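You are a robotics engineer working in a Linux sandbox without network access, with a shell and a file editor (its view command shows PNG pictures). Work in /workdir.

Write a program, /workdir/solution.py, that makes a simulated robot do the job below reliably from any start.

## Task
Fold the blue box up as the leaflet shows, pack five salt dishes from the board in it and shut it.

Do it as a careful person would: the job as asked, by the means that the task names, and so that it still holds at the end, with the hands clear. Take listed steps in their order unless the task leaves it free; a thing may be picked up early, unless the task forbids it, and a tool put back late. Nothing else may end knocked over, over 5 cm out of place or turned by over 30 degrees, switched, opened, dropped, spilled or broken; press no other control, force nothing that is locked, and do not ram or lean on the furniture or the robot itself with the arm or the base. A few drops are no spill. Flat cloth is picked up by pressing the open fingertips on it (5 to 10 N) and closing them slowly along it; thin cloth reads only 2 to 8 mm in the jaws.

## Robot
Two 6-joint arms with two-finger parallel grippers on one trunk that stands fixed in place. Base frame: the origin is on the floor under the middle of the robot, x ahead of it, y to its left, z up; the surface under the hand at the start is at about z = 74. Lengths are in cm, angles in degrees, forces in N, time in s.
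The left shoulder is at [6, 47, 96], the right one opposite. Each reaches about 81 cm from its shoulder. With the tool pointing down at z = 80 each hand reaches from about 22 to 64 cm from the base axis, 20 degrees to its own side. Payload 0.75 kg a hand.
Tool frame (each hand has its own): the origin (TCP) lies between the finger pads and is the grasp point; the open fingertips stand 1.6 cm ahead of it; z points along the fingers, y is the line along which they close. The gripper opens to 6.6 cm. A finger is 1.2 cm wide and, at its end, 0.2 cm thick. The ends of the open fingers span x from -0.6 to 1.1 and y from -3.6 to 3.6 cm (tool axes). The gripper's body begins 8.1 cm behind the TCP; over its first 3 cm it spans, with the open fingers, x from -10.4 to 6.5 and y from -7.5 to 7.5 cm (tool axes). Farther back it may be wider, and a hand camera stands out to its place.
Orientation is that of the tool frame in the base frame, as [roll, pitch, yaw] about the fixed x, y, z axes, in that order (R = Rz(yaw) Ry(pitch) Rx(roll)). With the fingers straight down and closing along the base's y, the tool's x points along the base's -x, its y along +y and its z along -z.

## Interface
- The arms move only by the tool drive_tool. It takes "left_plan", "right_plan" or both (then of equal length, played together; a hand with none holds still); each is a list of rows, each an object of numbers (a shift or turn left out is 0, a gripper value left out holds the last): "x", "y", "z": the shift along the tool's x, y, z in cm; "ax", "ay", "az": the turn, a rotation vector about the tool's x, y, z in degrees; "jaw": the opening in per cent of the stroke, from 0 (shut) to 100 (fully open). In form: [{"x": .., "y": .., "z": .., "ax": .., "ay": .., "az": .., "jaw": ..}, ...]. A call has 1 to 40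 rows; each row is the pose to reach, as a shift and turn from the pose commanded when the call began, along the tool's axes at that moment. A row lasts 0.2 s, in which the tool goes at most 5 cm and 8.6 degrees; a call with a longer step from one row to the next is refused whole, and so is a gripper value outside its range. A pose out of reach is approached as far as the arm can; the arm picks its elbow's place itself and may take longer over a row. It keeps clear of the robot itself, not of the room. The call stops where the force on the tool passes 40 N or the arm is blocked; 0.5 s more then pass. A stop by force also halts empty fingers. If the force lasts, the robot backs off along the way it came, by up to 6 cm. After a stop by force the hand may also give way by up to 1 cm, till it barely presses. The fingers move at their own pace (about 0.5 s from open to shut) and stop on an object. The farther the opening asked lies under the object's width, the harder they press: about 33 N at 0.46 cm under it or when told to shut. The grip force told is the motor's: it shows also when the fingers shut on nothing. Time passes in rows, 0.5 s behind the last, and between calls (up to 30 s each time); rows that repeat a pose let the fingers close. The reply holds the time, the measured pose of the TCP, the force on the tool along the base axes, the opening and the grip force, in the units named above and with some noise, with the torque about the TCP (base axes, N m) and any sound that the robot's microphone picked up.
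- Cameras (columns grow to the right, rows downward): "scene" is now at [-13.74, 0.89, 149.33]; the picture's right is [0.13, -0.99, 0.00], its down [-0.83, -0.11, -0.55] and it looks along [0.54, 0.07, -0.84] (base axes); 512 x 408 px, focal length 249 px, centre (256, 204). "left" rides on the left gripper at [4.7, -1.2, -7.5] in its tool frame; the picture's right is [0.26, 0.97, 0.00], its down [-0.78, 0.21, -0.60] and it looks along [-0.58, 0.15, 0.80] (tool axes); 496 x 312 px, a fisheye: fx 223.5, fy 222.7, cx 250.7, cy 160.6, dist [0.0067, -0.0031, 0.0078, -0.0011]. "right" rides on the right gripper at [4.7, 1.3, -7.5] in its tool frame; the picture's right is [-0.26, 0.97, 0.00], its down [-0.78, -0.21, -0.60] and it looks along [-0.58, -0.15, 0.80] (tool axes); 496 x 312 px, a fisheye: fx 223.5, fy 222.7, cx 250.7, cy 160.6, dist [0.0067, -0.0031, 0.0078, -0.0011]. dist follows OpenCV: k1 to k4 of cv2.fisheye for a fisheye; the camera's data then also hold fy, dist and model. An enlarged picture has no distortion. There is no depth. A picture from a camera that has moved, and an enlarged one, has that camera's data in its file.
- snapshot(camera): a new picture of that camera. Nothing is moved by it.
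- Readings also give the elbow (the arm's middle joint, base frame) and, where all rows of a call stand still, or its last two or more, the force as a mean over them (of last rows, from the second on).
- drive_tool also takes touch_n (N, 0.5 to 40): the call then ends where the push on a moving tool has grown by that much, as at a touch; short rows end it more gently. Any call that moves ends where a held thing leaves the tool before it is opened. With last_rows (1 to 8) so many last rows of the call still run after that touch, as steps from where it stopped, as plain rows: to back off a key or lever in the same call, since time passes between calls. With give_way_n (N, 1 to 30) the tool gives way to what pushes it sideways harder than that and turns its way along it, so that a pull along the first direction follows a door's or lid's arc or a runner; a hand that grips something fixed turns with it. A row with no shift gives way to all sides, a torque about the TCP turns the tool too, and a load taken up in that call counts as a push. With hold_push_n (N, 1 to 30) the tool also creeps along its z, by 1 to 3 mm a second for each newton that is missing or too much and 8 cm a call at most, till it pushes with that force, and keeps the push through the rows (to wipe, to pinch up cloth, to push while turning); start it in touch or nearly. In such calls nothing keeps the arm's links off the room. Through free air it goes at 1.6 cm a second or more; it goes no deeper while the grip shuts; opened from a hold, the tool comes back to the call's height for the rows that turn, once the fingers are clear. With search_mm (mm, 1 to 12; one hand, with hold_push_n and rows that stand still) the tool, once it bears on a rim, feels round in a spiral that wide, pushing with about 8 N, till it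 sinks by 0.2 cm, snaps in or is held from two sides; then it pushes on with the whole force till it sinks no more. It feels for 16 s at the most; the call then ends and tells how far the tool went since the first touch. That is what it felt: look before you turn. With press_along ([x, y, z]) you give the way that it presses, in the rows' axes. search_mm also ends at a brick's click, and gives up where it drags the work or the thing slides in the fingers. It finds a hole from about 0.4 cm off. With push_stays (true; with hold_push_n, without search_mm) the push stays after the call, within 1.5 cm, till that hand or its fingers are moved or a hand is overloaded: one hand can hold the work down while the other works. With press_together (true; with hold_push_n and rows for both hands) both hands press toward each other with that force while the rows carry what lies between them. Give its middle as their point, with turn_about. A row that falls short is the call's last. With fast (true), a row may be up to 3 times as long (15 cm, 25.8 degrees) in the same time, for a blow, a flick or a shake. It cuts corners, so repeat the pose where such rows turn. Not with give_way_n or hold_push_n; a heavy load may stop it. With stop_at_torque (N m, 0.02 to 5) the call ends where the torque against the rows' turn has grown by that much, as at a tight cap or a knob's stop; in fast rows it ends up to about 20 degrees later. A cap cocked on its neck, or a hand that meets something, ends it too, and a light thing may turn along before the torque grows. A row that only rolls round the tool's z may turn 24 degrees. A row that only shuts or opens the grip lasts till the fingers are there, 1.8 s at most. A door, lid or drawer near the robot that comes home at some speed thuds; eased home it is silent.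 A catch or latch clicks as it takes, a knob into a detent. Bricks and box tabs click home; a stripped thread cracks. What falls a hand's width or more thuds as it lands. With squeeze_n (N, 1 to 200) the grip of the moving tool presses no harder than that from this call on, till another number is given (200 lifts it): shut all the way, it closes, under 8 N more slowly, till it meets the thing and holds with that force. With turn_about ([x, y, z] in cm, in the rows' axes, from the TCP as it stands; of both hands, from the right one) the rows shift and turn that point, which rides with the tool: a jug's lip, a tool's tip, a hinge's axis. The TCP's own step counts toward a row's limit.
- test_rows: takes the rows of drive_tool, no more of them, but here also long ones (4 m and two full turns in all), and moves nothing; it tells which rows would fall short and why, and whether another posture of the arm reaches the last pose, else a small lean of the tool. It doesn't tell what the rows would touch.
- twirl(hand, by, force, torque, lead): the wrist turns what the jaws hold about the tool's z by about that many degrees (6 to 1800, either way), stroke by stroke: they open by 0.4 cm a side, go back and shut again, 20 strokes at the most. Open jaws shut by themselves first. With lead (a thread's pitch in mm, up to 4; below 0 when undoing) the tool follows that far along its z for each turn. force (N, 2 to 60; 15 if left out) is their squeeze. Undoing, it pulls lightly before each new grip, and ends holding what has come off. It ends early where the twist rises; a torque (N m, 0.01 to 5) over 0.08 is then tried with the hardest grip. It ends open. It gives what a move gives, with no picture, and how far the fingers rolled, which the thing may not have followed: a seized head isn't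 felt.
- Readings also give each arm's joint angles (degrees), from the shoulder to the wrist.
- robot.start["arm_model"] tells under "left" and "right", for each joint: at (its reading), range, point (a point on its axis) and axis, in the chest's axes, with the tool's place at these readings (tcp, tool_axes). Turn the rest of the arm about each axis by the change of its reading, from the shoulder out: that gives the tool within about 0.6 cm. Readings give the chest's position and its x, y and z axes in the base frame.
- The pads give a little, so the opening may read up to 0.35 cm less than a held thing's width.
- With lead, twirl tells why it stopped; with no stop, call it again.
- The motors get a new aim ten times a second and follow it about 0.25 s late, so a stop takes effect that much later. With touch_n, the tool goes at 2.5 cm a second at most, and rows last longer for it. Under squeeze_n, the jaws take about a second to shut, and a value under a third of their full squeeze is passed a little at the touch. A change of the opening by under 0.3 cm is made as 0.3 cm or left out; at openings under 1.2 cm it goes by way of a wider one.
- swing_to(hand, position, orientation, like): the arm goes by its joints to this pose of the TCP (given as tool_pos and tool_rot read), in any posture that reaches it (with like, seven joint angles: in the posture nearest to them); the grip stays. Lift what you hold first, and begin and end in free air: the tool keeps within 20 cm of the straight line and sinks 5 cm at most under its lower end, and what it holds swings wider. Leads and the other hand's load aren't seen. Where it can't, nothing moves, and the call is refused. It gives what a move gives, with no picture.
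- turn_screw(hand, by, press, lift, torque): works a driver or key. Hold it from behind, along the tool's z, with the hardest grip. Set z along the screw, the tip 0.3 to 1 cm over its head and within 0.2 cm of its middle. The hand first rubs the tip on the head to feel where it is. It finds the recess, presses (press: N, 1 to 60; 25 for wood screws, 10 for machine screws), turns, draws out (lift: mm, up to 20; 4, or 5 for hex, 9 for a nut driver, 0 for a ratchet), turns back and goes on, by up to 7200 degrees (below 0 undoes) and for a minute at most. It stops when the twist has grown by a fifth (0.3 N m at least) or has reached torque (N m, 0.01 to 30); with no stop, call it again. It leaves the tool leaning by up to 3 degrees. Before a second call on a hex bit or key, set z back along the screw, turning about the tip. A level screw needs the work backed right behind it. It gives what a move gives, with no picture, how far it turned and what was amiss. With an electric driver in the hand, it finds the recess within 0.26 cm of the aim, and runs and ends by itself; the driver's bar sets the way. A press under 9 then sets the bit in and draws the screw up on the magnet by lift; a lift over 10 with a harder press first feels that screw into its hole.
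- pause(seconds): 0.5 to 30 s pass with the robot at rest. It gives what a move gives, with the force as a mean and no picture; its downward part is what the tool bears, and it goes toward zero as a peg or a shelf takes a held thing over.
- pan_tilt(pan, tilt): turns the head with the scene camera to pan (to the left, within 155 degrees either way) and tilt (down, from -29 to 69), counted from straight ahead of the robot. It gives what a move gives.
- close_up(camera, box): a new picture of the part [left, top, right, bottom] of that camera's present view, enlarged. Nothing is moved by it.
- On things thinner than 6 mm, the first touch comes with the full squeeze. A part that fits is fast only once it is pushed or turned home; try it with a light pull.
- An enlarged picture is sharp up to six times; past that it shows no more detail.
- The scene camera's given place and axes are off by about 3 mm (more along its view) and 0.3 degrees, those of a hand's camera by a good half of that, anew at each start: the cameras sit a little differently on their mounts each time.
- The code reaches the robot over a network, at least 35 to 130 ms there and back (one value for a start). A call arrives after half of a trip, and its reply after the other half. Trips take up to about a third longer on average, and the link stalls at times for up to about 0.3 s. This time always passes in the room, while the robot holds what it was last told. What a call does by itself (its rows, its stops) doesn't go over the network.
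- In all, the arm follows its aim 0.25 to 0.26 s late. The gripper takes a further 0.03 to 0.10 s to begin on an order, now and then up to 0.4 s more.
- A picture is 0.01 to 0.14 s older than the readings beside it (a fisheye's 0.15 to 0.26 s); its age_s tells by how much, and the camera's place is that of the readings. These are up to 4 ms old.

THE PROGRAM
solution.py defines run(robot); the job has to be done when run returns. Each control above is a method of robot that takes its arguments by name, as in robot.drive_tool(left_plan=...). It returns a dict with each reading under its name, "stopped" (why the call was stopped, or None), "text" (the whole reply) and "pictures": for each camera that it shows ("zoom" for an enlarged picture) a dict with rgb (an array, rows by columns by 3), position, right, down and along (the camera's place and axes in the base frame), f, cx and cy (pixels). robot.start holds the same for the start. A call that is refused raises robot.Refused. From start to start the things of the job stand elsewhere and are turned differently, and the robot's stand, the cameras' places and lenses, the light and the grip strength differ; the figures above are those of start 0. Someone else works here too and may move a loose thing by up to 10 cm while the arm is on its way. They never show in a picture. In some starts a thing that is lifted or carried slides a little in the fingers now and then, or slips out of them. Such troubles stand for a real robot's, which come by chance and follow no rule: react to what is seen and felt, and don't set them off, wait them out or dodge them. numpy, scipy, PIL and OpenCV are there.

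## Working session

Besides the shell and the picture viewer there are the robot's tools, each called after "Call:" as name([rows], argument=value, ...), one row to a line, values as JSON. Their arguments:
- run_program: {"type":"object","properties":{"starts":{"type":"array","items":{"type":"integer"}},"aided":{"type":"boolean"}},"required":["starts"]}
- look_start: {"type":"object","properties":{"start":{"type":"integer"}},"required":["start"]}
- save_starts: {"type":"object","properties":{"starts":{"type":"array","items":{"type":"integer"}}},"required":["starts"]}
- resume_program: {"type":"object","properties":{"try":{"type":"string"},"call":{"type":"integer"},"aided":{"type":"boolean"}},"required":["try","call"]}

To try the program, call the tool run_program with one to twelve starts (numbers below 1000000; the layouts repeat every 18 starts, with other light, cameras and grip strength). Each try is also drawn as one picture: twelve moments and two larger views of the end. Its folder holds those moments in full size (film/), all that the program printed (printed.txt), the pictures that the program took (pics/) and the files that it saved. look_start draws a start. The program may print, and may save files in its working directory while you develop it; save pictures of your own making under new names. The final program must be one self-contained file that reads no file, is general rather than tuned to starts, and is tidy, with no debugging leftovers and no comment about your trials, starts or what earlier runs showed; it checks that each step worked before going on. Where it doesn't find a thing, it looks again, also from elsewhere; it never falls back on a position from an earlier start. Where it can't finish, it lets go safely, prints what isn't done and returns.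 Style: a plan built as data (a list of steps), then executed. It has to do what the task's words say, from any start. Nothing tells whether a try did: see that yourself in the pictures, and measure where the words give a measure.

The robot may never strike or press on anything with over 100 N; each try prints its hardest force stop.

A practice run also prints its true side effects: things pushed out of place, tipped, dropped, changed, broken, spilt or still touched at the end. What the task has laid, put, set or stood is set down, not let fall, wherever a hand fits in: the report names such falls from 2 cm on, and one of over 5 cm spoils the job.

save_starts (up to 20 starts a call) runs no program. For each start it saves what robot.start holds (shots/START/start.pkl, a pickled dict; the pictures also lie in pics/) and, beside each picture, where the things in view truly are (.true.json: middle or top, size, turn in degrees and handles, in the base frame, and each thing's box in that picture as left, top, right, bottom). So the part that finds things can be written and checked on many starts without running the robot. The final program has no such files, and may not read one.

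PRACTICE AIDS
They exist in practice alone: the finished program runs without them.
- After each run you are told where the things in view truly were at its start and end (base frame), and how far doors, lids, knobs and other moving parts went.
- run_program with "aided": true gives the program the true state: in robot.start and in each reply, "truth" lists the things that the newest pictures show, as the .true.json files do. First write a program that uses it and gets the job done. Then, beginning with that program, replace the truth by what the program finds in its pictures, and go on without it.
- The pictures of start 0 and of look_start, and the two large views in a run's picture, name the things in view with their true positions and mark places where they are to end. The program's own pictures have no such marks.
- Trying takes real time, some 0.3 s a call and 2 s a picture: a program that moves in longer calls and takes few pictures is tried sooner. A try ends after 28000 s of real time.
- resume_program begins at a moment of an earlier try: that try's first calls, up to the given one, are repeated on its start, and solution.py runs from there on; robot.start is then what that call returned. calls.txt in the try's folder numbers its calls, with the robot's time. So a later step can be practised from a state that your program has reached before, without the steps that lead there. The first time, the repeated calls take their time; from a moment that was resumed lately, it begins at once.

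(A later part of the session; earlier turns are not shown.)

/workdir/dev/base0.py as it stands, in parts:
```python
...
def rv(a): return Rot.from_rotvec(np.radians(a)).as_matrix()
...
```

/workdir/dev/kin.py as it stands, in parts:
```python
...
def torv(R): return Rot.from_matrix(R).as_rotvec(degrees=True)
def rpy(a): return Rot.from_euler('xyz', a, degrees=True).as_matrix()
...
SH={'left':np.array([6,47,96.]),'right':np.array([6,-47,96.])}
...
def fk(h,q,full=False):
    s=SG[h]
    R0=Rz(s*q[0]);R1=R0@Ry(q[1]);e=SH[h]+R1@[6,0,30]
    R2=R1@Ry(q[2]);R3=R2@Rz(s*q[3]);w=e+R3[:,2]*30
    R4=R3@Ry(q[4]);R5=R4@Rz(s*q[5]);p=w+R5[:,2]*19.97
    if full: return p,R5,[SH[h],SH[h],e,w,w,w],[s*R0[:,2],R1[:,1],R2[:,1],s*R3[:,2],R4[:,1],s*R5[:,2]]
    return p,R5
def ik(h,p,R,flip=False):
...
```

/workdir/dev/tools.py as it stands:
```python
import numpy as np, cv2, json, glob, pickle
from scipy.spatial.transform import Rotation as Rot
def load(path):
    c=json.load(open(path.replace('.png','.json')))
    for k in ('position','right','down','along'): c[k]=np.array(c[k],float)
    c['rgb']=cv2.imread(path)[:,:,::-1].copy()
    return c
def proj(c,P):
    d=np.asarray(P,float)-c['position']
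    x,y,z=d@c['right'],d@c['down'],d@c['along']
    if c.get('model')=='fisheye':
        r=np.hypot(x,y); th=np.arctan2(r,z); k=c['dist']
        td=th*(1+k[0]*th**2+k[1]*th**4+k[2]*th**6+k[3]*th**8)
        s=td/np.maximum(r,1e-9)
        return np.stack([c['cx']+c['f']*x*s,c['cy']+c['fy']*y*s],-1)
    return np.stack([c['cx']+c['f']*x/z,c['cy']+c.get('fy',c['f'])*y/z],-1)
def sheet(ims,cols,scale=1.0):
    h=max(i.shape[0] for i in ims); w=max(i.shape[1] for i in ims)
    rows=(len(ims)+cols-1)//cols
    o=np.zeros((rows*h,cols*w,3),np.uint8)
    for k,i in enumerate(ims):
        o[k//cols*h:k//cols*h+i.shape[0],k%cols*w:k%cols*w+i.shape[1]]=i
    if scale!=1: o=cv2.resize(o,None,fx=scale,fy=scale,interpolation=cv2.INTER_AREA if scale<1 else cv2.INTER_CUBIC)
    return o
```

View /workdir/v/cal.png

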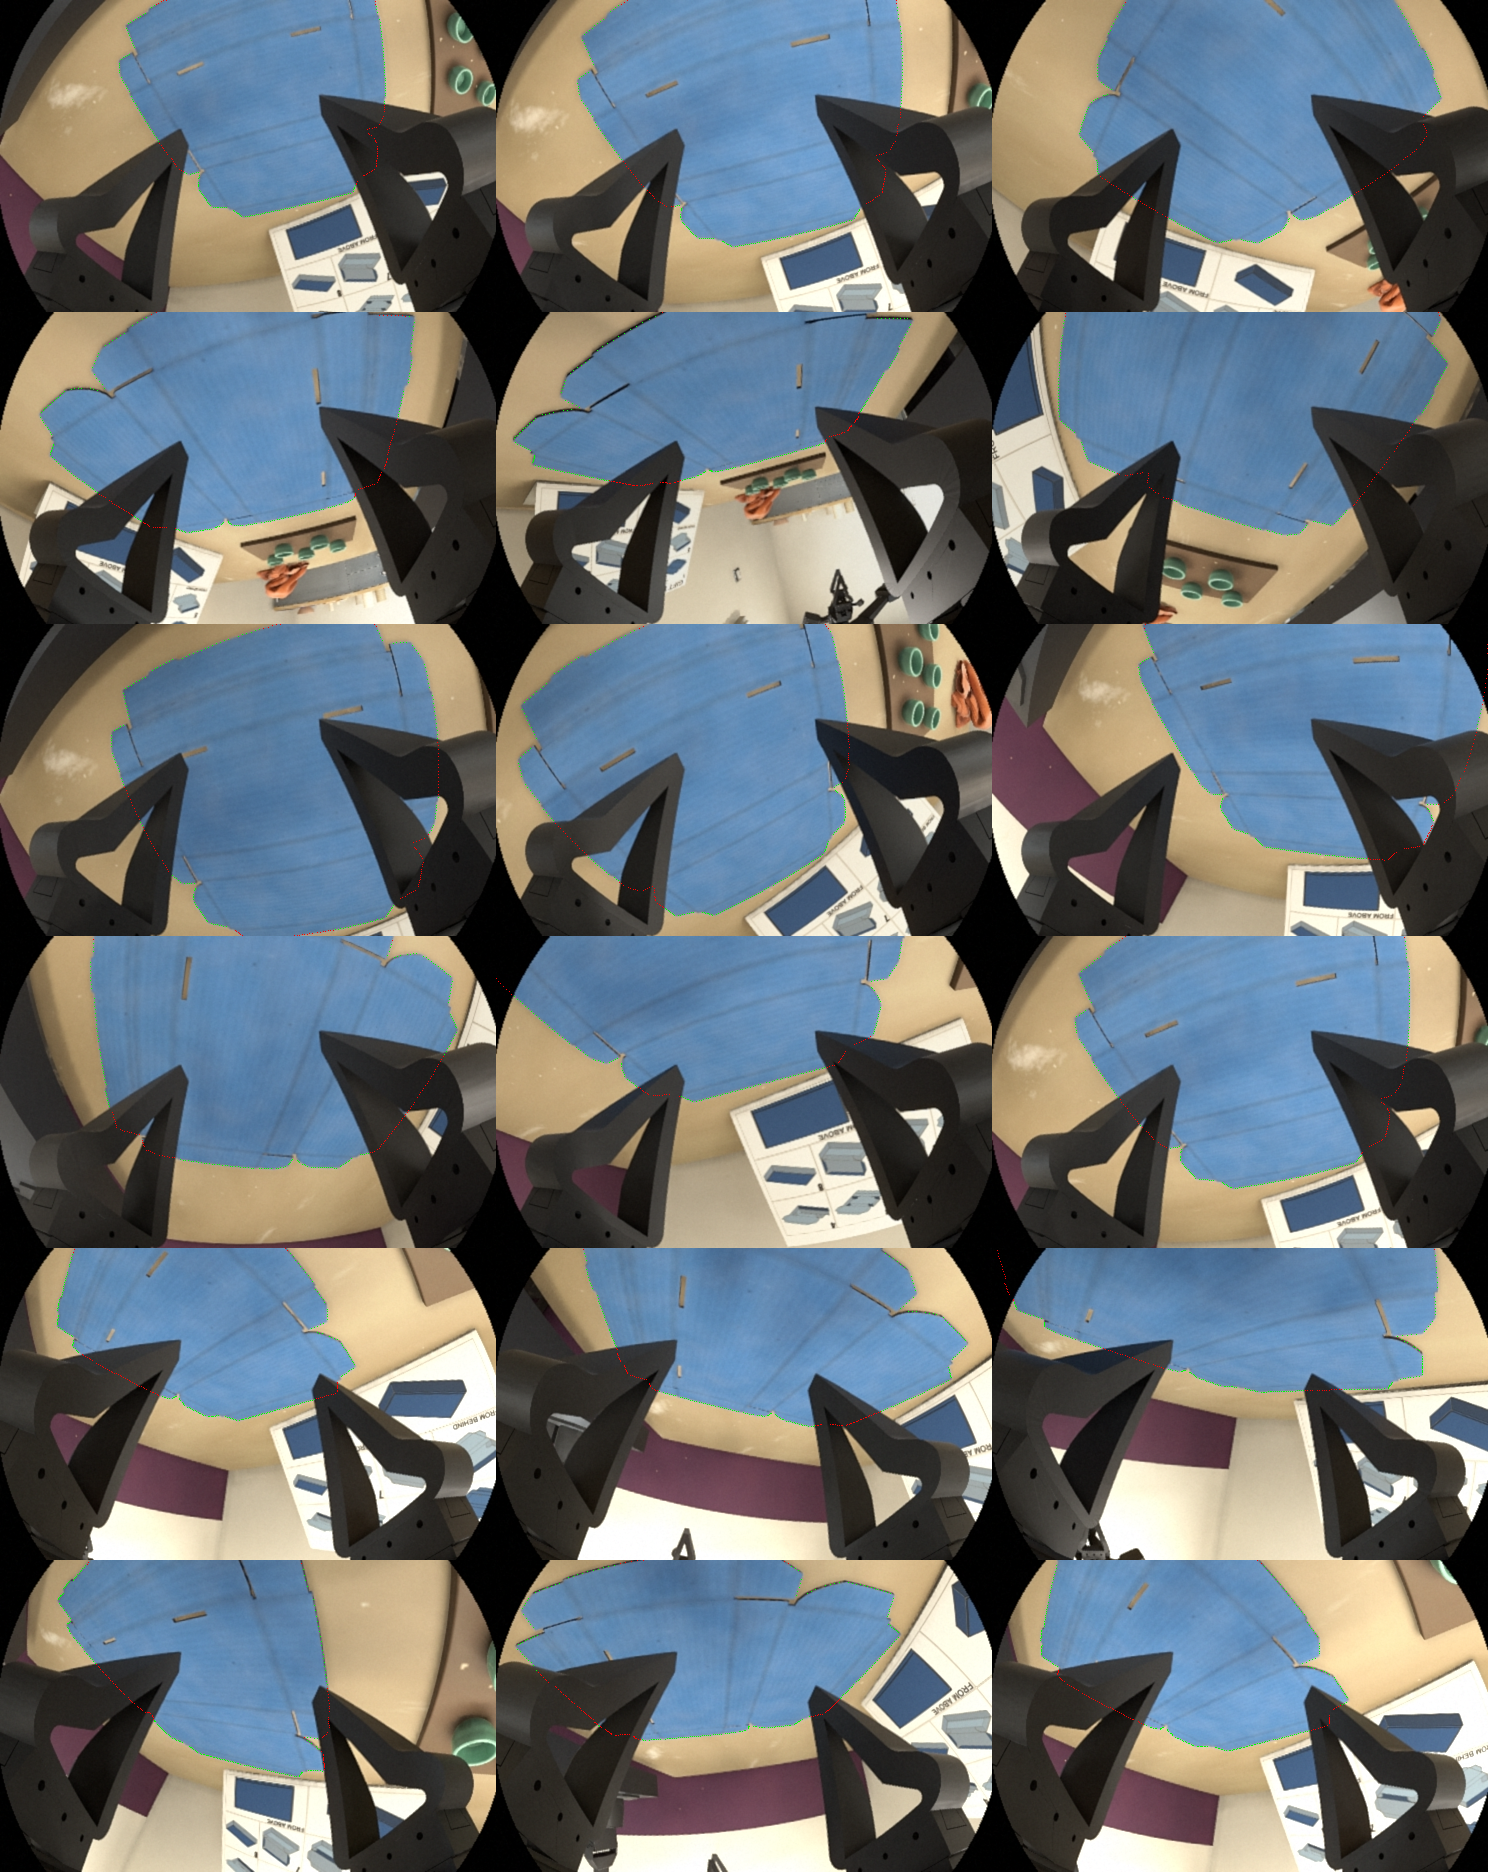

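```bash
cd /workdir && cat > dev/cal2.py <<'EOF'
import sys; sys.path.insert(0,'dev')
from tools import *; from kin import *
from scipy.optimize import least_squares
out=pickle.load(open('v/calout.pkl','rb'))
np.set_printoptions(suppress=True,precision=2,linewidth=200)
for run in sorted(set(o[0] for o in out)):
  for h in('right','left'):
    D=[o for o in out if o[0]==run and o[1]==h]
    def res(x,pr=True):
        r=[]
        for _,_,m,d,e,n in D:
            p,R=fk(h,m['q']+x[:6])
            p=p+R@x[6:9]+x[12:15];R=rv([0,0,x[15]])@R@rv(x[9:12]); p=p+np.cross([0,0,np.radians(x[15])],p-[35,-15,74])
            r.append(np.r_[(p-m['p']-d[:3])/0.05,torv(R@(rv(d[3:])@m['R']).T)/0.15])
        r=np.array(r)
        return np.r_[r.ravel(),x[:6]/3,x[6:9]/0.17,x[9:12]/0.17,x[12:15]/0.05,x[15]/0.1] if pr else r*[.05,.05,.05,.15,.15,.15]
    s=least_squares(res,np.zeros(16));r=res(s.x,False)
    print(run,h,'dq',s.x[:6],'he',s.x[6:12],'base',s.x[12:],'\n    rms',r.std(0),'max',np.abs(r).max(0))
EOF
python3 dev/cal2.py
```

```text
runs/004_start11 right dq [ 1.7  -0.12  0.14 -3.17 -1.5   6.28] he [ 0.07  0.02 -0.05  0.17  0.14  0.02] base [-0.11 -0.03 -0.07 -0.18] 
    rms [0.04 0.05 0.04 0.06 0.1  0.12] max [0.09 0.1  0.08 0.14 0.23 0.2 ]
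runs/004_start11 left dq [-0.53  1.12 -1.94  0.26  3.75 -3.1 ] he [-0.1   0.22 -0.14  0.56  0.23  0.01] base [ 0.07 -0.    0.03 -0.29] 
    rms [0.05 0.06 0.03 0.17 0.11 0.13] max [0.09 0.13 0.04 0.26 0.34 0.36]
runs/004_start2 right dq [-0.59  0.83 -1.1   0.23  2.6  -2.06] he [-0.11 -0.1  -0.26 -0.07 -0.07 -0.01] base [0.14 0.09 0.05 0.13] 
    rms [0.05 0.05 0.02 0.11 0.06 0.09] max [0.13 0.11 0.05 0.29 0.22 0.18]
runs/004_start2 left dq [ 2.37 -0.27  0.36 -4.31 -3.05  1.81] he [ 0.16 -0.33  0.05 -0.19  0.02 -0.01] base [-0.03  0.   -0.03  0.14] 
    rms [0.03 0.02 0.03 0.1  0.05 0.04] max [0.06 0.04 0.04 0.17 0.14 0.1 ]
runs/004_start8 right dq [ 0.86 -0.11  0.28 -1.49 -0.9  -3.33] he [-0.22 -0.02  0.23 -0.02  0.1  -0.01] base [-0.05 -0.01 -0.05 -0.09] 
    rms [0.03 0.04 0.03 0.06 0.07 0.08] max [0.06 0.08 0.06 0.15 0.14 0.16]
runs/004_start8 left dq [-0.36  0.06 -0.37  1.29  0.44  1.03] he [-0.15 -0.04  0.27 -0.14 -0.01 -0.  ] base [-0.    0.01 -0.02 -0.  ] 
    rms [0.02 0.02 0.03 0.04 0.07 0.07] max [0.04 0.02 0.04 0.07 0.11 0.14]
```

```bash
cd /workdir && grep -v "cmd" runs/004_start2/printed.txt | head; sed -n 40,50p runs/004_start2/calls.txt; cat dev/kin.py > solution.py; cat >> solution.py <<'EOF'
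import pickle,os
DOWN=np.diag([-1.,1,-1])
def run(robot):
    rng=np.random.default_rng(1)
    st=robot.start; log=[]
    print(os.getcwd(), os.path.exists('/workdir/dev/kin.py'))
    cmd={h:(np.array(st[h+'_tool_pos']),rpy(st[h+'_tool_rot'])) for h in SH}
    def go(h,qs,tag):
        p0,R0=cmd[h];rows=[]
        for q in qs:
            p,R=fk(h,q); rows.append(dict(zip(('x','y','z','ax','ay','az'),map(float,np.r_[R0.T@(p-p0),torv(R0.T@R)]))))
        r=robot.drive_tool(**{h+'_plan':rows}); cmd[h]=(p,R)
        log.append((h,tag,np.array(qs),r))
    def goto(h,q,tag,n=None):
        q0=ik(h,*cmd[h]); n=n or int(np.ceil(np.abs(q-q0).max()/3.0))+1
        go(h,[q0+(q-q0)*(i+1)/n for i in range(n)],tag)
    def wait(h,t):
        log.append((h,'wait',None,robot.pause(seconds=t)))
    for h,P,R in (('right',[35,-25,86],DOWN),('right',[38,-10,86],rv([0,0,50])@rv([0,-20,0])@DOWN),('right',[30,-38,86],DOWN),('left',[35,8,88],rv([0,0,-55])@rv([0,-25,0])@DOWN)):
        q=ik(h,np.array(P,float),R); goto(h,q,'big'); wait(h,0.5); wait(h,2)
        for sg in (1,-1,1):
            s=sg*np.array([1,1,-1,1,1,1.]) if h=='right' else sg*np.array([1,1,-1,-1,1,1.])
            for k in range(7):
                q=q+0.35*s; goto(h,q,'small',1)
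            wait(h,1)
        for k in range(8):
            q2=q+rng.uniform(-4,4,6); goto(h,q2,'rand'); wait(h,0.5)
    pickle.dump(log,open('fr.pkl','wb'))
EOF
```

```text
40 48.3 s pause
41 48.4 s snapshot
42 50.1 s drive_tool
43 51.2 s pause
44 51.2 s snapshot
45 53.0 s drive_tool
46 54.1 s pause
47 54.1 s snapshot
48 54.9 s drive_tool
49 55.9 s pause
50 56.0 s snapshot
```

Call:
run_program(starts=[11,5])

```text
start 11: the program ran to its end; ended at 192 s after 172 calls; force stops 0; side effects: none; picture: runs/005_start11/film.png
truly, at the start (base frame, cm): blue box middle [37.2, -20.8, 74.1], turned -98.0 degrees; salt dish middle [33.6, 16.7, 76.4], turned -94.0 degrees; blue box inside top [37.3, -20.8, 74.3], turned -98.0 degrees; salt dish middle [37.1, 8.8, 76.4], turned -94.0 degrees; salt dish middle [41.6, 16.2, 76.4], turned -94.0 degrees; salt dish middle [49.6, 15.7, 76.4], turned -94.0 degrees; salt dish middle [45.1, 8.3, 76.4], turned -94.0 degrees; blue box front wall middle [29.1, -19.7, 74.1], turned to -0.0 degrees (shut 90.0, open 0.0); blue box wall top middle [26.8, -19.4, 74.1], turned to -0.0 degrees (shut 90.0, open 0.0); blue box left front ear middle [31.0, -4.7, 74.1], turned to 0.0 degrees (shut 90.0, open 0.0); blue box left side middle [39.2, -5.8, 74.1], turned to 0.0 degrees (shut 90.0, open 0.0); blue box inner wall middle [24.6, -19.1, 74.1], turned to 0.0 degrees (shut 90.0, open 0.0); blue box back wall middle [45.2, -21.9, 74.1], turned to -0.0 degrees (shut 90.0, open 0.0); blue box left back ear middle [47.2, -6.9, 74.1], turned to 0.0 degrees (shut 90.0, open 0.0); board middle [41.3, 12.4, 74.6], turned -94.0 degrees; blue box right front ear middle [27.0, -34.6, 74.1], turned to 0.0 degrees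 (shut 90.0, open 0.0)
truly, at the end (base frame, cm): blue box middle [37.2, -20.8, 74.1], turned -98.0 degrees; salt dish middle [33.6, 16.7, 76.4], turned -94.0 degrees; blue box inside top [37.3, -20.8, 74.3], turned -98.0 degrees; salt dish middle [37.1, 8.8, 76.4], turned -94.0 degrees; salt dish middle [41.6, 16.2, 76.4], turned -94.0 degrees; salt dish middle [49.6, 15.7, 76.4], turned -94.0 degrees; salt dish middle [45.1, 8.3, 76.4], turned -94.0 degrees; blue box right side middle [35.1, -35.8, 74.1], turned to 0.0 degrees (shut 90.0, open 0.0); blue box right front ear middle [27.0, -34.6, 74.1], turned to 0.0 degrees (shut 90.0, open 0.0); board middle [41.3, 12.4, 74.6], turned -94.0 degrees; blue box left front ear middle [31.0, -4.7, 74.1], turned to 0.0 degrees (shut 90.0, open 0.0); blue box right back ear middle [43.1, -36.8, 74.1], turned to 0.0 degrees (shut 90.0, open 0.0); blue box front wall middle [29.1, -19.7, 74.1], turned to -0.0 degrees (shut 90.0, open 0.0); blue box left side middle [39.2, -5.8, 74.1], turned to 0.0 degrees (shut 90.0, open 0.0); blue box wall top middle [26.8, -19.4, 74.1], turned to -0.0 degrees (shut 90.0, open 0.0); blue box inner wall middle [24.6, -19.1, 74.1], turned to 0.0 degrees (shut 90.0, open 0.0)
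truly, parts that move: blue box front wall turns from 90 (shut) to 0 (open) degrees: -0 at the start, -0 to -0 on the way, -0 at the end; blue box wall top turns from 90 (shut) to 0 (open) degrees: -0 at the start, -0 to -0 on the way, -0 at the end; blue box left front ear turns from 90 (shut) to 0 (open) degrees: 0 at the start, 0 to 0 on the way, 0 at the end; blue box left side turns from 90 (shut) to 0 (open) degrees: 0 at the start, 0 to 0 on the way, 0 at the end; blue box inner wall turns from 90 (shut) to 0 (open) degrees: 0 at the start, 0 to 0 on the way, 0 at the end; blue box back wall turns from 90 (shut) to 0 (open) degrees: -0 at the start, -0 to -0 on the way, -0 at the end; blue box left back ear turns from 90 (shut) to 0 (open) degrees: 0 at the start, 0 to 0 on the way, 0 at the end; blue box right front ear turns from 90 (shut) to 0 (open) degrees: 0 at the start, 0 to 0 on the way, 0 at the end
/workdir/runs/005_start11 True

start 5: the program ran to its end; ended at 195 s after 172 calls; force stops 0; side effects: none; picture: runs/005_start5/film.png
truly, at the start (base frame, cm): blue box middle [34.4, -12.7, 74.1], turned -69.0 degrees; salt dish middle [37.8, 14.0, 76.4], turned -90.0 degrees; blue box inside top [34.6, -12.6, 74.3], turned -69.0 degrees; salt dish middle [41.8, 21.5, 76.4], turned -90.0 degrees; salt dish middle [49.8, 21.5, 76.4], turned -90.0 degrees; salt dish middle [45.8, 13.9, 76.4], turned -90.0 degrees; salt dish middle [33.8, 21.6, 76.4], turned -90.0 degrees; blue box back wall middle [42.0, -9.7, 74.1], turned to -0.0 degrees (shut 90.0, open 0.0); blue box left side middle [28.9, 1.4, 74.1], turned to 0.0 degrees (shut 90.0, open 0.0); blue box left back ear middle [36.4, 4.3, 74.1], turned to 0.0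 degrees (shut 90.0, open 0.0); blue box front wall middle [26.9, -15.7, 74.1], turned to -0.0 degrees (shut 90.0, open 0.0); blue box lid middle [49.1, -7.0, 74.1], turned to -0.0 degrees (shut 90.0, open 0.0); blue box left front ear middle [21.2, -1.7, 74.1], turned to 0.0 degrees (shut 90.0, open 0.0); blue box wall top middle [24.7, -16.5, 74.1], turned to -0.0 degrees (shut 90.0, open 0.0); blue box left lid wing middle [44.2, 6.3, 74.1], turned to 0.0 degrees (shut 90.0, open 0.0); blue box inner wall middle [22.7, -17.3, 74.1], turned to 0.0 degrees (shut 90.0, open 0.0)
truly, at the end (base frame, cm): blue box middle [34.4, -12.7, 74.1], turned -69.0 degrees; salt dish middle [37.8, 14.0, 76.4], turned -90.0 degrees; blue box inside top [34.6, -12.6, 74.3], turned -69.0 degrees; salt dish middle [41.8, 21.5, 76.4], turned -90.0 degrees; salt dish middle [49.8, 21.5, 76.4], turned -90.0 degrees; salt dish middle [45.8, 13.9, 76.4], turned -90.0 degrees; salt dish middle [33.8, 21.6, 76.4], turned -90.0 degrees; blue box left side middle [28.9, 1.4, 74.1], turned to 0.0 degrees (shut 90.0, open 0.0); blue box right front ear middle [32.3, -29.8, 74.1], turned to 0.0 degrees (shut 90.0, open 0.0); blue box left back ear middle [36.4, 4.3, 74.1], turned to 0.0 degrees (shut 90.0, open 0.0); blue box left front ear middle [21.2, -1.7, 74.1], turned to 0.0 degrees (shut 90.0, open 0.0); blue box right side middle [40.0, -26.8, 74.1], turned to 0.0 degrees (shut 90.0, open 0.0); blue box left lid wing middle [44.2, 6.3, 74.1], turned to 0.0 degrees (shut 90.0, open 0.0); board middle [41.8, 17.7, 74.6], turned -90.0 degrees; blue box right back ear middle [47.4, -23.8, 74.1], turned to 0.0 degrees (shut 90.0, open 0.0); blue box wall top middle [24.7, -16.5, 74.1],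 turned to -0.0 degrees (shut 90.0, open 0.0)
truly, parts that move: blue box back wall turns from 90 (shut) to 0 (open) degrees: -0 at the start, -0 to -0 on the way, -0 at the end; blue box left side turns from 90 (shut) to 0 (open) degrees: 0 at the start, 0 to 0 on the way, 0 at the end; blue box left back ear turns from 90 (shut) to 0 (open) degrees: 0 at the start, 0 to 0 on the way, 0 at the end; blue box front wall turns from 90 (shut) to 0 (open) degrees: -0 at the start, -0 to -0 on the way, -0 at the end; blue box lid turns from 90 (shut) to 0 (open) degrees: -0 at the start, -0 to -0 on the way, -0 at the end; blue box left front ear turns from 90 (shut) to 0 (open) degrees: 0 at the start, 0 to 0 on the way, 0 at the end; blue box wall top turns from 90 (shut) to 0 (open) degrees: -0 at the start, -0 to -0 on the way, -0 at the end; blue box left lid wing turns from 90 (shut) to 0 (open) degrees: 0 at the start, 0 to 0 on the way, 0 at the end
/workdir/runs/005_start5 True
```

```bash
cd /workdir; cat > dev/fr.py <<'EOF'
import sys; sys.path.insert(0,'dev')
from kin import *
import pickle
np.set_printoptions(suppress=True,precision=2,linewidth=200,sign=' ')
L=pickle.load(open(sys.argv[1]+'/fr.pkl','rb'))
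a,b=int(sys.argv[2]),int(sys.argv[3])
qp=None
for i,(h,tag,qs,r) in enumerate(L):
    if qs is not None: qc=qs[-1]
    q=ik(h,np.array(r[h+'_tool_pos']),rpy(r[h+'_tool_rot']))
    if a<=i<b: print(h[0],tag[:4],'lag',qc-q,'moved',q-qp if qp is not None else '',r[h+'_contact_force'])
    qp=q
EOF
python3 dev/fr.py runs/005_start11 0 43
```

```text
r big lag [-0.38 -1.1   0.94 -0.14 -0.63 -0.5 ] moved  [11.3, 8.8, -2.1]
r wait lag [-0.3  -1.05  0.79 -0.24 -0.48 -0.46] moved [-0.08 -0.05  0.14  0.1  -0.16 -0.04] [10.1, 9.3, -2.7]
r wait lag [-0.31 -1.02  0.74 -0.24 -0.46 -0.46] moved [ 0.01 -0.03  0.05  0.   -0.02  0.01] [8.7, 8.1, -3.2]
r smal lag [ 0.04 -0.64  0.34 -0.16 -0.05 -0.15] moved [ 0.   -0.03  0.04  0.28 -0.06  0.04] [9.8, 7.1, -1.7]
r smal lag [ 0.07 -0.26 -0.05 -0.12  0.01  0.17] moved [ 0.32 -0.03  0.05  0.31  0.29  0.04] [-5.2, -4.8, -4.3]
r smal lag [ 0.05  0.07 -0.03 -0.03 -0.09 -0.01] moved [ 0.37  0.01 -0.38  0.26  0.45  0.52] [-7.4, -7.1, -2.3]
r smal lag [ 0.14  0.38 -0.32  0.04  0.29  0.24] moved [ 0.27  0.04 -0.06  0.28 -0.03  0.1 ] [-9.1, -8.0, -1.5]
r smal lag [ 0.24  0.51 -0.09  0.08 -0.01  0.11] moved [ 0.25  0.23 -0.57  0.32  0.65  0.48] [-10.7, -9.4, -0.6]
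r smal lag [ 0.16  0.56 -0.09  0.11 -0.01  0.21] moved [ 0.43  0.3  -0.35  0.32  0.35  0.25] [-10.5, -9.8, -0.3]
r smal lag [ 0.05  0.58 -0.3   0.2   0.18 -0.15] moved [ 0.46  0.33 -0.15  0.25  0.16  0.71] [-10.0, -10.3, -0.1]
r wait lag [ 0.05  0.56 -0.23  0.11  0.19 -0.1 ] moved [-0.    0.01 -0.07  0.09 -0.01 -0.05] [-8.5, -7.7, -0.6]
r smal lag [ 0.04  0.19  0.2  -0.39 -0.25  0.08] moved [-0.34  0.02 -0.08  0.15  0.08 -0.52] [0.2, 0.9, 2.2]
r smal lag [-0.01 -0.2   0.57 -0.56 -0.44  0.23] moved [-0.3   0.04 -0.02 -0.18 -0.16 -0.5 ] [5.5, 5.5, 1.4]
r smal lag [-0.17 -0.49  0.55 -0.16 -0.21 -0.05] moved [-0.2  -0.05  0.37 -0.75 -0.59 -0.07] [8.9, 7.5, -0.1]
r smal lag [-0.28 -0.89  0.61 -0.22 -0.42 -0.22] moved [-0.24  0.04  0.29 -0.29 -0.14 -0.18] [10.5, 9.5, -1.6]
r smal lag [-0.15 -1.2   0.53 -0.55 -0.39 -0.1 ] moved [-0.48 -0.04  0.42 -0.01 -0.37 -0.48] [12.0, 10.5, -3.4]
r smal lag [-0.17 -1.07  0.51 -0.6  -0.4   0.1 ] moved [-0.33 -0.48  0.37 -0.31 -0.34 -0.55] [11.4, 9.3, -4.6]
r smal lag [-0.07 -1.12  0.49 -0.66 -0.22 -0.07] moved [-0.46 -0.29  0.37 -0.29 -0.53 -0.19] [10.9, 10.5, -2.2]
r wait lag [-0.04 -1.08  0.43 -0.66 -0.2  -0.04] moved [-0.03 -0.04  0.06 -0.   -0.02 -0.03] [10.7, 8.8, -3.2]
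r smal lag [ 0.14 -0.62 -0.04 -0.31  0.16  0.25] moved [ 0.17 -0.11  0.12  0.   -0.01  0.07] [9.8, 5.4, -3.9]
r smal lag [ 0.12 -0.33 -0.36  0.08  0.26  0.3 ] moved [ 0.37  0.05 -0.03 -0.04  0.26  0.29] [-1.6, -2.8, -5.8]
r smal lag [ 0.2   0.1  -0.62 -0.28  0.38  0.4 ] moved [ 0.27 -0.07 -0.09  0.71  0.23  0.25] [-5.8, -4.7, -4.5]
r smal lag [ 0.31  0.45 -0.4  -0.2   0.2   0.75] moved [ 0.24 -0.   -0.56  0.26  0.52 -0.  ] [-8.2, -7.4, -1.9]
r smal lag [ 0.16  0.75 -0.39  0.15  0.13  0.1 ] moved [ 0.5   0.05 -0.36 -0.    0.43  1.01] [-9.2, -9.7, 0.2]
r smal lag [ 0.15  0.7  -0.23  0.19  0.06  0.36] moved [ 0.37  0.4  -0.51  0.31  0.42  0.09] [-10.2, -8.6, -0.5]
r smal lag [-0.03  0.73 -0.43  0.29  0.24 -0.07] moved [ 0.52  0.32 -0.14  0.25  0.17  0.78] [-10.4, -10.1, -0.4]
r wait lag [-0.03  0.72 -0.36  0.19  0.25 -0.02] moved [-0.    0.01 -0.07  0.09 -0.01 -0.05] [-9.0, -8.7, 0.3]
r rand lag [ 0.01  0.7  -0.18  0.22 -0.57 -0.25] moved [ 0.06  3.62 -3.03  3.56 -0.69 -0.38] [-9.8, -8.7, 2.2]
r wait lag [-0.03  0.62 -0.08  0.12 -0.53 -0.23] moved [ 0.03  0.08 -0.1   0.09 -0.05 -0.02] [-8.6, -7.0, 2.7]
r rand lag [ 0.28 -1.06  0.52 -0.36 -0.    0.11] moved [ 2.22 -2.65  2.64 -6.89  3.01  0.58] [11.3, 8.4, -3.9]
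r wait lag [ 0.25 -0.94  0.32 -0.26  0.03  0.12] moved [ 0.03 -0.11  0.21 -0.1  -0.03 -0.02] [11.2, 9.2, -4.0]
r rand lag [-0.39  0.91 -0.72  0.07 -0.3  -0.3 ] moved [-3.34  1.18 -0.94  3.08 -4.63 -0.66] [-9.5, -7.3, 2.4]
r wait lag [-0.43  0.72 -0.45  0.15 -0.29 -0.48] moved [ 0.04  0.2  -0.27 -0.08 -0.01  0.18] [-10.2, -6.5, 2.5]
r rand lag [-0.32 -1.16  0.45 -0.54  0.22  0.16] moved [-1.12 -2.33  2.67 -0.7   2.3   3.98] [11.2, 9.2, -4.7]
r wait lag [-0.3  -1.17  0.45 -0.53  0.08  0.18] moved [-0.02  0.   -0.   -0.01  0.14 -0.02] [10.4, 8.0, -4.7]
r rand lag [ 0.13  0.85 -0.62 -0.27 -0.01  0.08] moved [ 5.64  1.69 -0.6  -0.29 -2.5   0.01] [-8.8, -9.4, 2.1]
r wait lag [ 0.06  0.81 -0.56 -0.19  0.04 -0.04] moved [ 0.07  0.03 -0.06 -0.08 -0.05  0.12] [-7.2, -7.9, 3.0]
r rand lag [-0.32 -1.29  0.27  0.12  0.34 -0.26] moved [-3.19 -2.77 -0.17  3.69  3.32 -0.21] [7.3, 7.6, -6.1]
r wait lag [-0.29 -1.28  0.3   0.13  0.16 -0.24] moved [-0.03 -0.01 -0.03 -0.01  0.18 -0.02] [6.9, 6.5, -6.0]
r rand lag [-0.26  0.98 -0.85 -0.7   0.4   0.18] moved [-3.85  1.04 -0.16 -4.89 -0.01 -0.94] [-11.8, -6.9, 0.3]
r wait lag [-0.17  0.88 -0.75 -0.61  0.33  0.22] moved [-0.09  0.1  -0.11 -0.09  0.07 -0.03] [-10.6, -6.5, 0.9]
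r rand lag [ 0.26 -1.1   0.48  0.12 -0.23 -0.09] moved [ 4.   -0.17  1.81  2.85 -0.48 -0.49] [11.8, 9.0, -3.2]
r wait lag [ 0.22 -1.06  0.41  0.12 -0.21 -0.12] moved [ 0.04 -0.05  0.07  0.   -0.03  0.04] [11.2, 7.9, -3.8]
```

```bash
cd /workdir && cat > dev/fr2.py <<'EOF'
import sys; sys.path.insert(0,'dev')
from kin import *
import pickle
np.set_printoptions(suppress=True,precision=2,linewidth=200,sign=' ')
for run in sys.argv[1:]:
  L=pickle.load(open(run+'/fr.pkl','rb'))
  for b in range(4):
    D=L[43*b:43*b+43]; qp=None; S=[]
    for i,(h,tag,qs,r) in enumerate(D):
        if qs is not None: qc=qs[-1]
        q=ik(h,np.array(r[h+'_tool_pos']),rpy(r[h+'_tool_rot']))
        if qp is not None and tag!='wait': S.append((qc-q,q-qp))
        qp=q
    lag=np.array([s[0] for s in S]);mv=np.array([s[1] for s in S])
    p=np.array([lag[mv[:,j]>0.22,j].mean() for j in range(6)]);m=np.array([lag[mv[:,j]<-0.22,j].mean() for j in range(6)])
    sd=np.array([np.r_[lag[mv[:,j]>0.22,j]-p[j],lag[mv[:,j]<-0.22,j]-m[j]].std() for j in range(6)])
    print(h[0],np.round(qc),'half',(p-m)/2,'bias',(p+m)/2,'sd',sd)
L=pickle.load(open(sys.argv[1]+'/fr.pkl','rb'))
for h,tag,qs,r in L[1:12]: print(r['right_tool_pos'],r['right_tool_rot'],r['right_joint angles'],r['left_tool_pos'],r['left_tool_rot'],r['left_joint angles'])
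EOF
python3 dev/fr2.py runs/005_start11 runs/005_start5
```

```text
r [  40.   13.  115.    3.   56.   42.] half [ 0.17  0.93  0.41  0.24  0.21  0.07] bias [-0.02 -0.21  0.11 -0.2  -0.08  0.05] sd [ 0.11  0.13  0.17  0.18  0.15  0.17]
r [53. 23. 98. -1. 37.  0.] half [ 0.14  0.98  0.41  0.04  0.14  0.03] bias [ 0.01 -0.4   0.09  0.1  -0.24 -0.1 ] sd [ 0.06  0.08  0.14  0.13  0.13  0.3 ]
r [ 25.  -2. 132.   2.  47.  20.] half [ 0.16  0.77  0.47  0.06  0.24  0.16] bias [-0.06  0.07 -0.13 -0.77  0.23  0.45] sd [ 0.12  0.22  0.13  0.12  0.2   0.26]
l [ 59.  19. 105.  -0.  37.   0.] half [ 0.19  1.13  0.34  0.02  0.24  0.02] bias [-0.01 -0.37  0.    0.08 -0.22  0.1 ] sd [ 0.07  0.1   0.18  0.28  0.15  0.25]
r [  40.   13.  115.    3.   56.   42.] half [ 0.12  0.97  0.51  0.13  0.27 -0.  ] bias [ 0.04  0.13 -0.24 -0.4   0.11  0.27] sd [ 0.14  0.15  0.16  0.14  0.16  0.17]
r [53. 23. 98. -1. 37.  0.] half [ 0.1   1.1   0.42  0.04  0.2   0.08] bias [ 0.06 -0.18 -0.14 -0.06 -0.01  0.06] sd [ 0.1   0.08  0.17  0.23  0.19  0.29]
r [ 25.  -2. 132.   2.  47.  20.] half [ 0.08  0.83  0.52  0.03  0.21  0.03] bias [ 0.12  0.18 -0.26 -0.91  0.28  0.7 ] sd [ 0.18  0.14  0.17  0.12  0.17  0.3 ]
l [ 59.  19. 105.  -0.  37.   0.] half [ 0.15  1.11  0.39 -0.05  0.19 -0.06] bias [-0.04 -0.55 -0.01  0.58 -0.22 -0.44] sd [ 0.13  0.08  0.23  0.25  0.27  0.32]
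[34.98, -24.69, 85.66] [-179.7, -0.7, 179.7] [37.5, 13.8, 0.0, 113.3, 0.2, 53.7, 37.6] [31.62, 16.04, 105.75] [179.5, -0.3, 180.0] [50.4, 8.7, 0.0, 79.5, 0.0, 92.5, 50.3]
[34.96, -24.7, 85.66] [-179.7, -0.7, 179.7] [37.5, 13.7, 0.0, 113.4, 0.2, 53.6, 37.6] [31.62, 16.04, 105.74] [179.5, -0.3, 180.0] [50.4, 8.7, 0.0, 79.5, 0.0, 92.5, 50.3]
[34.91, -24.64, 85.66] [-179.9, -0.8, 179.5] [37.5, 13.7, 0.0, 113.5, 0.5, 53.6, 37.6] [31.62, 16.04, 105.74] [179.5, -0.3, 180.0] [50.4, 8.7, 0.0, 79.5, 0.0, 92.4, 50.3]
[34.63, -24.49, 85.66] [-179.9, -1.2, 179.6] [37.8, 13.7, 0.0, 113.5, 0.9, 53.9, 37.6] [31.62, 16.04, 105.74] [179.5, -0.3, 180.0] [50.4, 8.7, 0.0, 79.5, 0.0, 92.4, 50.3]
[34.51, -24.19, 85.81] [-180.0, -1.4, 179.3] [38.2, 13.7, 0.0, 113.2, 1.1, 54.3, 38.2] [31.62, 16.04, 105.74] [179.5, -0.3, 180.0] [50.4, 8.7, 0.0, 79.5, 0.0, 92.4, 50.3]
[34.39, -23.97, 85.81] [179.8, -1.5, 179.3] [38.4, 13.7, 0.0, 113.1, 1.4, 54.3, 38.2] [31.62, 16.04, 105.74] [179.5, -0.3, 180.0] [50.4, 8.7, 0.0, 79.5, 0.0, 92.4, 50.3]
[34.32, -23.7, 85.91] [179.8, -1.9, 178.9] [38.7, 13.9, 0.0, 112.5, 1.7, 55.0, 38.8] [31.62, 16.04, 105.74] [179.5, -0.3, 180.0] [50.4, 8.7, 0.0, 79.5, 0.0, 92.4, 50.3]
[34.13, -23.38, 85.87] [179.8, -2.3, 178.9] [39.1, 14.2, 0.0, 112.1, 2.0, 55.4, 39.1] [31.62, 16.04, 105.74] [179.5, -0.3, 180.0] [50.4, 8.7, 0.0, 79.5, 0.0, 92.4, 50.3]
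[33.88, -23.11, 85.72] [179.9, -2.7, 178.5] [39.5, 14.5, 0.0, 112.0, 2.3, 55.5, 39.7] [31.62, 16.04, 105.74] [179.5, -0.3, 180.0] [50.4, 8.7, 0.0, 79.5, 0.0, 92.4, 50.3]
[33.9, -23.06, 85.74] [179.8, -2.7, 178.5] [39.6, 14.6, 0.0, 111.9, 2.3, 55.5, 39.7] [31.62, 16.04, 105.74] [179.5, -0.3, 180.0] [50.4, 8.7, 0.0, 79.5, 0.0, 92.4, 50.3]
[34.03, -23.18, 85.76] [179.7, -2.8, 178.6] [39.2, 14.6, 0.0, 111.9, 2.6, 55.5, 39.1] [31.62, 16.04, 105.74] [179.5, -0.3, 180.0] [50.4, 8.7, 0.0, 79.5, 0.0, 92.4, 50.3]
```

```bash
mkdir -p /workdir/src && cd /workdir/src && cat > a_geometry.py <<'EOF'
import cv2
import numpy as np
from scipy.ndimage import map_coordinates
from scipy.optimize import least_squares
from scipy.spatial.transform import Rotation


class Trouble(Exception):
    """A step did not work and cannot be put right."""


# ---------------------------------------------------------------- geometry (cm, degrees)

X_AXIS, Y_AXIS, Z_AXIS = np.eye(3)


def vec(*values):
    return np.array(values, float)


def unit(v):
    return v / np.maximum(np.linalg.norm(v, axis=-1, keepdims=True), 1e-12)


def sind(a):
    return np.sin(np.radians(a))


def cosd(a):
    return np.cos(np.radians(a))


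def wrap(a):
    return (a + 180.0) % 360.0 - 180.0


def rot(rotvec):
    return cv2.Rodrigues(np.radians(np.asarray(rotvec, float)))[0]


def rotvec(R):
    return Rotation.from_matrix(R).as_rotvec(degrees=True)


def rot_y(a):
    c, s = cosd(a), sind(a)
    return np.array([[c, 0, s], [0, 1, 0], [-s, 0, c]])


def rot_z(a):
    c, s = cosd(a), sind(a)
    return np.array([[c, -s, 0], [s, c, 0], [0, 0, 1]])


def frame(R=np.eye(3), p=(0, 0, 0)):
    T = np.eye(4)
    T[:3, :3], T[:3, 3] = R, p
    return T


def inverse(T):
    return frame(T[:3, :3].T, -T[:3, :3].T @ T[:3, 3])


def apply(T, points):
    return np.asarray(points, float) @ T[:3, :3].T + T[:3, 3]


def nudge(six):
    """A small shift and turn as a frame."""
    return frame(rot(six[3:]), six[:3])


def about(point, turn):
    """The frame that turns by a rotation vector about a point."""
    R = rot(turn)
    return frame(R, point - R @ point)


def blend(A, B, t):
    R = A[:3, :3] @ rot(t * rotvec(A[:3, :3].T @ B[:3, :3]))
    return frame(R, (1 - t) * A[:3, 3] + t * B[:3, 3])


def apart(A, B):
    """Distance and angle between two frames."""
    c = (np.trace(A[:3, :3].T @ B[:3, :3]) - 1) / 2
    return np.linalg.norm(A[:3, 3] - B[:3, 3]), np.degrees(np.arccos(np.clip(c, -1, 1)))


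EOF
cat > b_arm.py <<'EOF'
# ---------------------------------------------------------------- the arms

SIDES = ("left", "right")
SIGN = {"left": 1, "right": -1}
UPPER_ARM, FOREARM, WRIST_TO_TCP = vec(6, 0, 30), 30.0, 19.97
JOINT_LOW, JOINT_HIGH = vec(-172, -100, 6, -172, -100, -172), vec(172, 68, 172, 172, 122, 172)
TIP = frame(p=(0.25, 0, 1.6))       # midway between the fingertips, in the tool frame
STROKE = 6.6
STICTION = vec(0.15, 1.0, 0.43, 0.08, 0.2, 0.05)       # by how much a moving joint trails its aim


def read_pose(reply, side):
    R = Rotation.from_euler("xyz", reply[side + "_tool_rot"], degrees=True).as_matrix()
    return frame(R, reply[side + "_tool_pos"])


def camera_frame(picture):
    axes = np.c_[picture["right"], picture["down"], picture["along"]]
    return frame(Rotation.from_matrix(axes).as_matrix(), picture["position"])


class Arm:
    """One arm: its kinematics, what it was last told, and the errors of its readings."""

    def __init__(self, side, start):
        self.side, self.spin = side, -SIGN[side]
        self.shoulder = vec(*start["arm_model"][side]["point"][1]) + np.round(start["chest position"], 1)
        self.command = read_pose(start, side)
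        self.camera = inverse(self.command) @ camera_frame(start["pictures"][side])
        self.offset = np.zeros(6)       # true joint angles less the readings
        self.mount = np.zeros(6)        # true place of the hand camera on its mount
        self.bias = np.zeros(6)         # aim less reading, beyond stiction
        self.sense = np.zeros(6)        # the way each joint moved last
        self.read(start)

    def read(self, reply):
        self.joints = np.delete(vec(*reply[self.side + "_joint angles"]), 2)
        finer = self.solve(read_pose(reply, self.side), self.joints)
        if finer is not None and np.abs(finer - self.joints).max() < 1.0:
            self.joints = finer
        self.gap = reply[self.side + "_finger_gap"]
        self.force = vec(*reply[self.side + "_contact_force"])

    def links(self, q):
        """Elbow, wrist and tool frame at joint angles q."""
        R = rot_z(self.spin * q[0]) @ rot_y(q[1])
        elbow = self.shoulder + R @ UPPER_ARM
        R = R @ rot_y(q[2]) @ rot_z(self.spin * q[3])
        wrist = elbow + FOREARM * R[:, 2]
        R = R @ rot_y(q[4]) @ rot_z(self.spin * q[5])
        return elbow, wrist, frame(R, wrist + WRIST_TO_TCP * R[:, 2])

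    def tool(self, q):
        return self.links(q)[2]

    def solve(self, T, near=None):
        """Joint angles for a tool frame, or None where it is out of reach."""
        w = T[:3, 3] - WRIST_TO_TCP * T[:3, 2] - self.shoulder
        a, b, d = np.linalg.norm(UPPER_ARM), FOREARM, np.linalg.norm(w)
        if not abs(a - b) < d < a + b:
            return None
        heading, crank = np.degrees(np.arctan2(w[1], w[0])), np.degrees(np.arctan2(UPPER_ARM[0], UPPER_ARM[2]))
        lift = np.degrees(np.arctan2(np.hypot(w[0], w[1]), w[2]) - np.arccos((a * a + d * d - b * b) / (2 * a * d))) - crank
        bend = 180 - np.degrees(np.arccos((a * a + b * b - d * d) / (2 * a * b))) + crank
        M = (rot_z(heading) @ rot_y(lift + bend)).T @ T[:3, :3]
        roll, pitch, twist = np.degrees([np.arctan2(M[1, 2], M[0, 2]), np.arccos(np.clip(M[2, 2], -1, 1)),
                                         np.arctan2(M[2, 1], -M[2, 0])])
        if near is not None and abs(wrap(self.spin * roll - near[3])) > 90:
            roll, pitch, twist = roll + 180, -pitch, twist + 180
        return vec(self.spin * heading, lift, bend, wrap(self.spin * roll), pitch, wrap(self.spin * twist))

    def tip(self, q=None):
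        """The true frame of the fingertips."""
        return self.tool((self.joints if q is None else q) + self.offset) @ TIP

    def joints_for(self, tip, near=None):
        """The readings at which the fingertips truly are in this frame."""
        q = self.solve(tip @ inverse(TIP), near)
        return None if q is None else q - self.offset

    def eye(self, q):
        """The true frame of the hand camera at the readings q."""
        return self.tool(q + self.offset) @ self.camera @ nudge(self.mount)

    def aims(self, path):
        """Motor aims that lead each joint by its stiction along a path of readings."""
        aims, turned = [], self.joints.copy()
        for q in path:
            step = q - turned
            moves = (step * self.sense > 0) | (np.abs(step) > 0.07)
            self.sense = np.where(moves, np.sign(step), self.sense)
            turned = np.where(moves, q, turned)
            aims.append(q + self.sense * STICTION + self.bias)
        return aims

    def rows(self, aims, gaps):
        rows = []
        for q, gap in zip(aims, gaps):
            step = inverse(self.command) @ self.tool(q)
            row = dict(zip(("x", "y", "z", "ax", "ay", "az"), map(float, np.r_[step[:3, 3], rotvec(step[:3, :3])])))
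            if gap is not None:
                row["jaw"] = float(np.clip(100 * gap / STROKE, 0, 100))
            rows.append(row)
        return rows


def hand(heading, lean=0.0, bank=0.0):
    """Fingers down, the hand camera looking toward `heading`; the fingertips lead that way by `lean`
    and to its left by `bank`."""
    return rot_z(heading) @ rot_y(-lean) @ rot((bank, 0, 0)) @ np.diag([-1.0, 1, -1])


EOF
cat > c_box.py <<'EOF'
# ---------------------------------------------------------------- the box
# Box axes: x from the front wall to the lid, y to the left, z up; the origin is on the table under the floor's middle.

CARD = 0.27
HALF_X, HALF_Y, WALL = 6.14, 13.15, 3.95
EAR_X, FRONT_EAR_END, BACK_EAR_END = 5.85, 10.78, 10.45
SIDE_TOP, TOP_END, INNER_END, TAB_END = 17.0, 10.7, 14.37, 14.67
LID_END, LID_Y, TUCK_END, WING_END = 21.25, 12.72, 24.35, 15.75
BEND_X = HALF_X + WALL


def mirrored(half):
    return half + [(x, -y) for x, y in reversed(half)]


def make_panels():
    """name: (parent, point on the crease, axis of the fold, outline on the flat blank)"""
    panels = {
        "floor": (None, (0, 0), (0, 1), mirrored([(-HALF_X, HALF_Y), (HALF_X, HALF_Y)])),
        "front": ("floor", (-HALF_X, 0), (0, 1), mirrored([(-BEND_X, HALF_Y), (-HALF_X, HALF_Y)])),
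        "top": ("front", (-BEND_X, 0), (0, 1), mirrored([(-TOP_END, 12.8), (-BEND_X, 12.8)])),
        "inner": ("top", (-TOP_END, 0), (0, 1), mirrored([(-INNER_END, 5.45), (-TAB_END, 5.6), (-TAB_END, 8.8),
                                                          (-INNER_END, 8.95), (-INNER_END, 12.5), (-TOP_END, 12.8)])),
        "back": ("floor", (HALF_X, 0), (0, -1), mirrored([(HALF_X, HALF_Y), (BEND_X, HALF_Y)])),
        "lid": ("back", (BEND_X, 0), (0, -1), mirrored([(BEND_X, LID_Y), (LID_END, LID_Y)])),
        "tuck": ("lid", (LID_END, 0), (0, -1), mirrored([(LID_END, 12.15), (TUCK_END, 11.0)])),
    }
    for side, s in SIGN.items():
        for name, parent, point, axis, outline in (
                ("side", "floor", (0, HALF_Y), (s, 0),
                 [(-EAR_X, HALF_Y), (-EAR_X, SIDE_TOP), (EAR_X, SIDE_TOP), (EAR_X, HALF_Y)]),
                ("front ear", side + " side", (-EAR_X, 15), (0, 1),
                 [(-EAR_X, 13.45), (-FRONT_EAR_END, 13.45), (-FRONT_EAR_END, 15.8), (-8.95, 16.8), (-EAR_X, 16.8)]),
                ("back ear", side + " side", (EAR_X, 15), (0, -1),
                 [(EAR_X, 16.8), (8.5, 16.8), (BACK_EAR_END, 15.8), (BACK_EAR_END, 13.45), (EAR_X, 13.45)]),
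                ("wing", "lid", (15, LID_Y), (s, 0),
                 [(10.65, LID_Y), (10.75, 13.3), (11.2, 13.95), (12.2, 14.8), (13.95, WING_END), (19.45, WING_END),
                  (20.6, LID_Y)])):
            panels[side + " " + name] = (parent, (point[0], s * point[1]), axis, [(x, s * y) for x, y in outline][::s])
    return panels


PANELS = make_panels()
CREASES = list(PANELS)[1:]


class Box:
    """Where the box lies and how far each crease is folded."""

    def __init__(self, pose, angles=None):
        self.pose = pose
        self.angles = dict(angles or dict.fromkeys(CREASES, 0.0))

    def folded(self, angles):
        return Box(self.pose, {**self.angles, **angles})

    def frames(self):
        """For each panel, the frame that takes it from the flat blank to the room."""
        frames = {"floor": self.pose}
        for name in CREASES:
            parent, point, axis, _ = PANELS[name]
            frames[name] = frames[parent] @ about(vec(*point, CARD / 2), self.angles[name] * vec(*axis, 0))
        return frames


EOF
cat > /workdir/dev/x_rig.py <<'EOF'
class Rig:
    def __init__(self, robot):
        self.robot = robot
        self.arms = {s: Arm(s, robot.start) for s in SIDES}
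        self.reply = robot.start

    def follow(self, paths, gaps=None, free=True, **options):
        n = max(len(p) for p in paths.values())
        plans, aims = {}, {}
        for s, p in paths.items():
            a = self.arms[s]
            p = list(p) + [p[-1]] * (n - len(p))
            aims[s] = a.aims(p)
        for k in range(0, n, 40):
            plans = {}
            for s in paths:
                g = (gaps or {}).get(s)
                part = aims[s][k:k + 40]
                plans[s + "_plan"] = self.arms[s].rows(part, [g] * len(part))
            r = self.reply = self.robot.drive_tool(**plans, **options)
            before = {s: self.arms[s].joints for s in paths}
            for s in SIDES:
                self.arms[s].read(r)
            for s in paths:
                a = self.arms[s]
                a.command = a.tool(aims[s][k:k + 40][-1])
                if free:
                    lag = aims[s][k:k + 40][-1] - a.joints - a.sense * STICTION
                    moved = np.abs(a.joints - before[s]) > 0.2
                    a.bias += np.where(moved, 0.5 * (lag - a.bias), 0)
            extra = [l for l in r["text"].split("\n") if not l.startswith(("time_s", "left_", "right_", "chest", "head", "left joints", "right joints"))]
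            if extra or r["stopped"]: print("NOTE", r["stopped"], extra)

    def path(self, side, tips, speed=10.0, turn=25.0):
        a = self.arms[side]
        T0, q, out = a.tip(), a.joints, []
        for T in tips:
            d, ang = apart(T0, T)
            n = max(1, int(np.ceil(max(d / speed, ang / turn) / 0.2 - 1e-6)))
            for i in range(1, n + 1):
                q = a.joints_for(blend(T0, T, i / n), q)
                if q is None: raise Trouble("out of reach")
                out.append(q)
            T0 = T
        return out

    def go(self, side, *tips, gap=None, speed=10.0, free=True, fine=0, hold=0, **o):
        p = self.path(side, tips, speed)
        self.follow({side: p + [p[-1]] * hold}, {side: gap}, free, **o)
        a = self.arms[side]
        for _ in range(fine):
            if apart(a.tip(), tips[-1])[0] < 0.06: break
            self.follow({side: [p[-1]]})
        return a.tip()[:3, 3] - tips[-1][:3, 3]

    def swing(self, side, tip, gap=None):
        a = self.arms[side]
        q0, q1 = a.joints, a.joints_for(tip)
        d, ang = apart(a.tip(), tip)
        n = int(np.ceil(max(d / 3, ang / 5.5, np.abs(q1 - q0).max() / 5.5))) + 1
        self.follow({side: [q0 + (q1 - q0) * (i + 1) / n for i in range(n)]}, {side: gap})
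EOF
```

```text
(no output)
```

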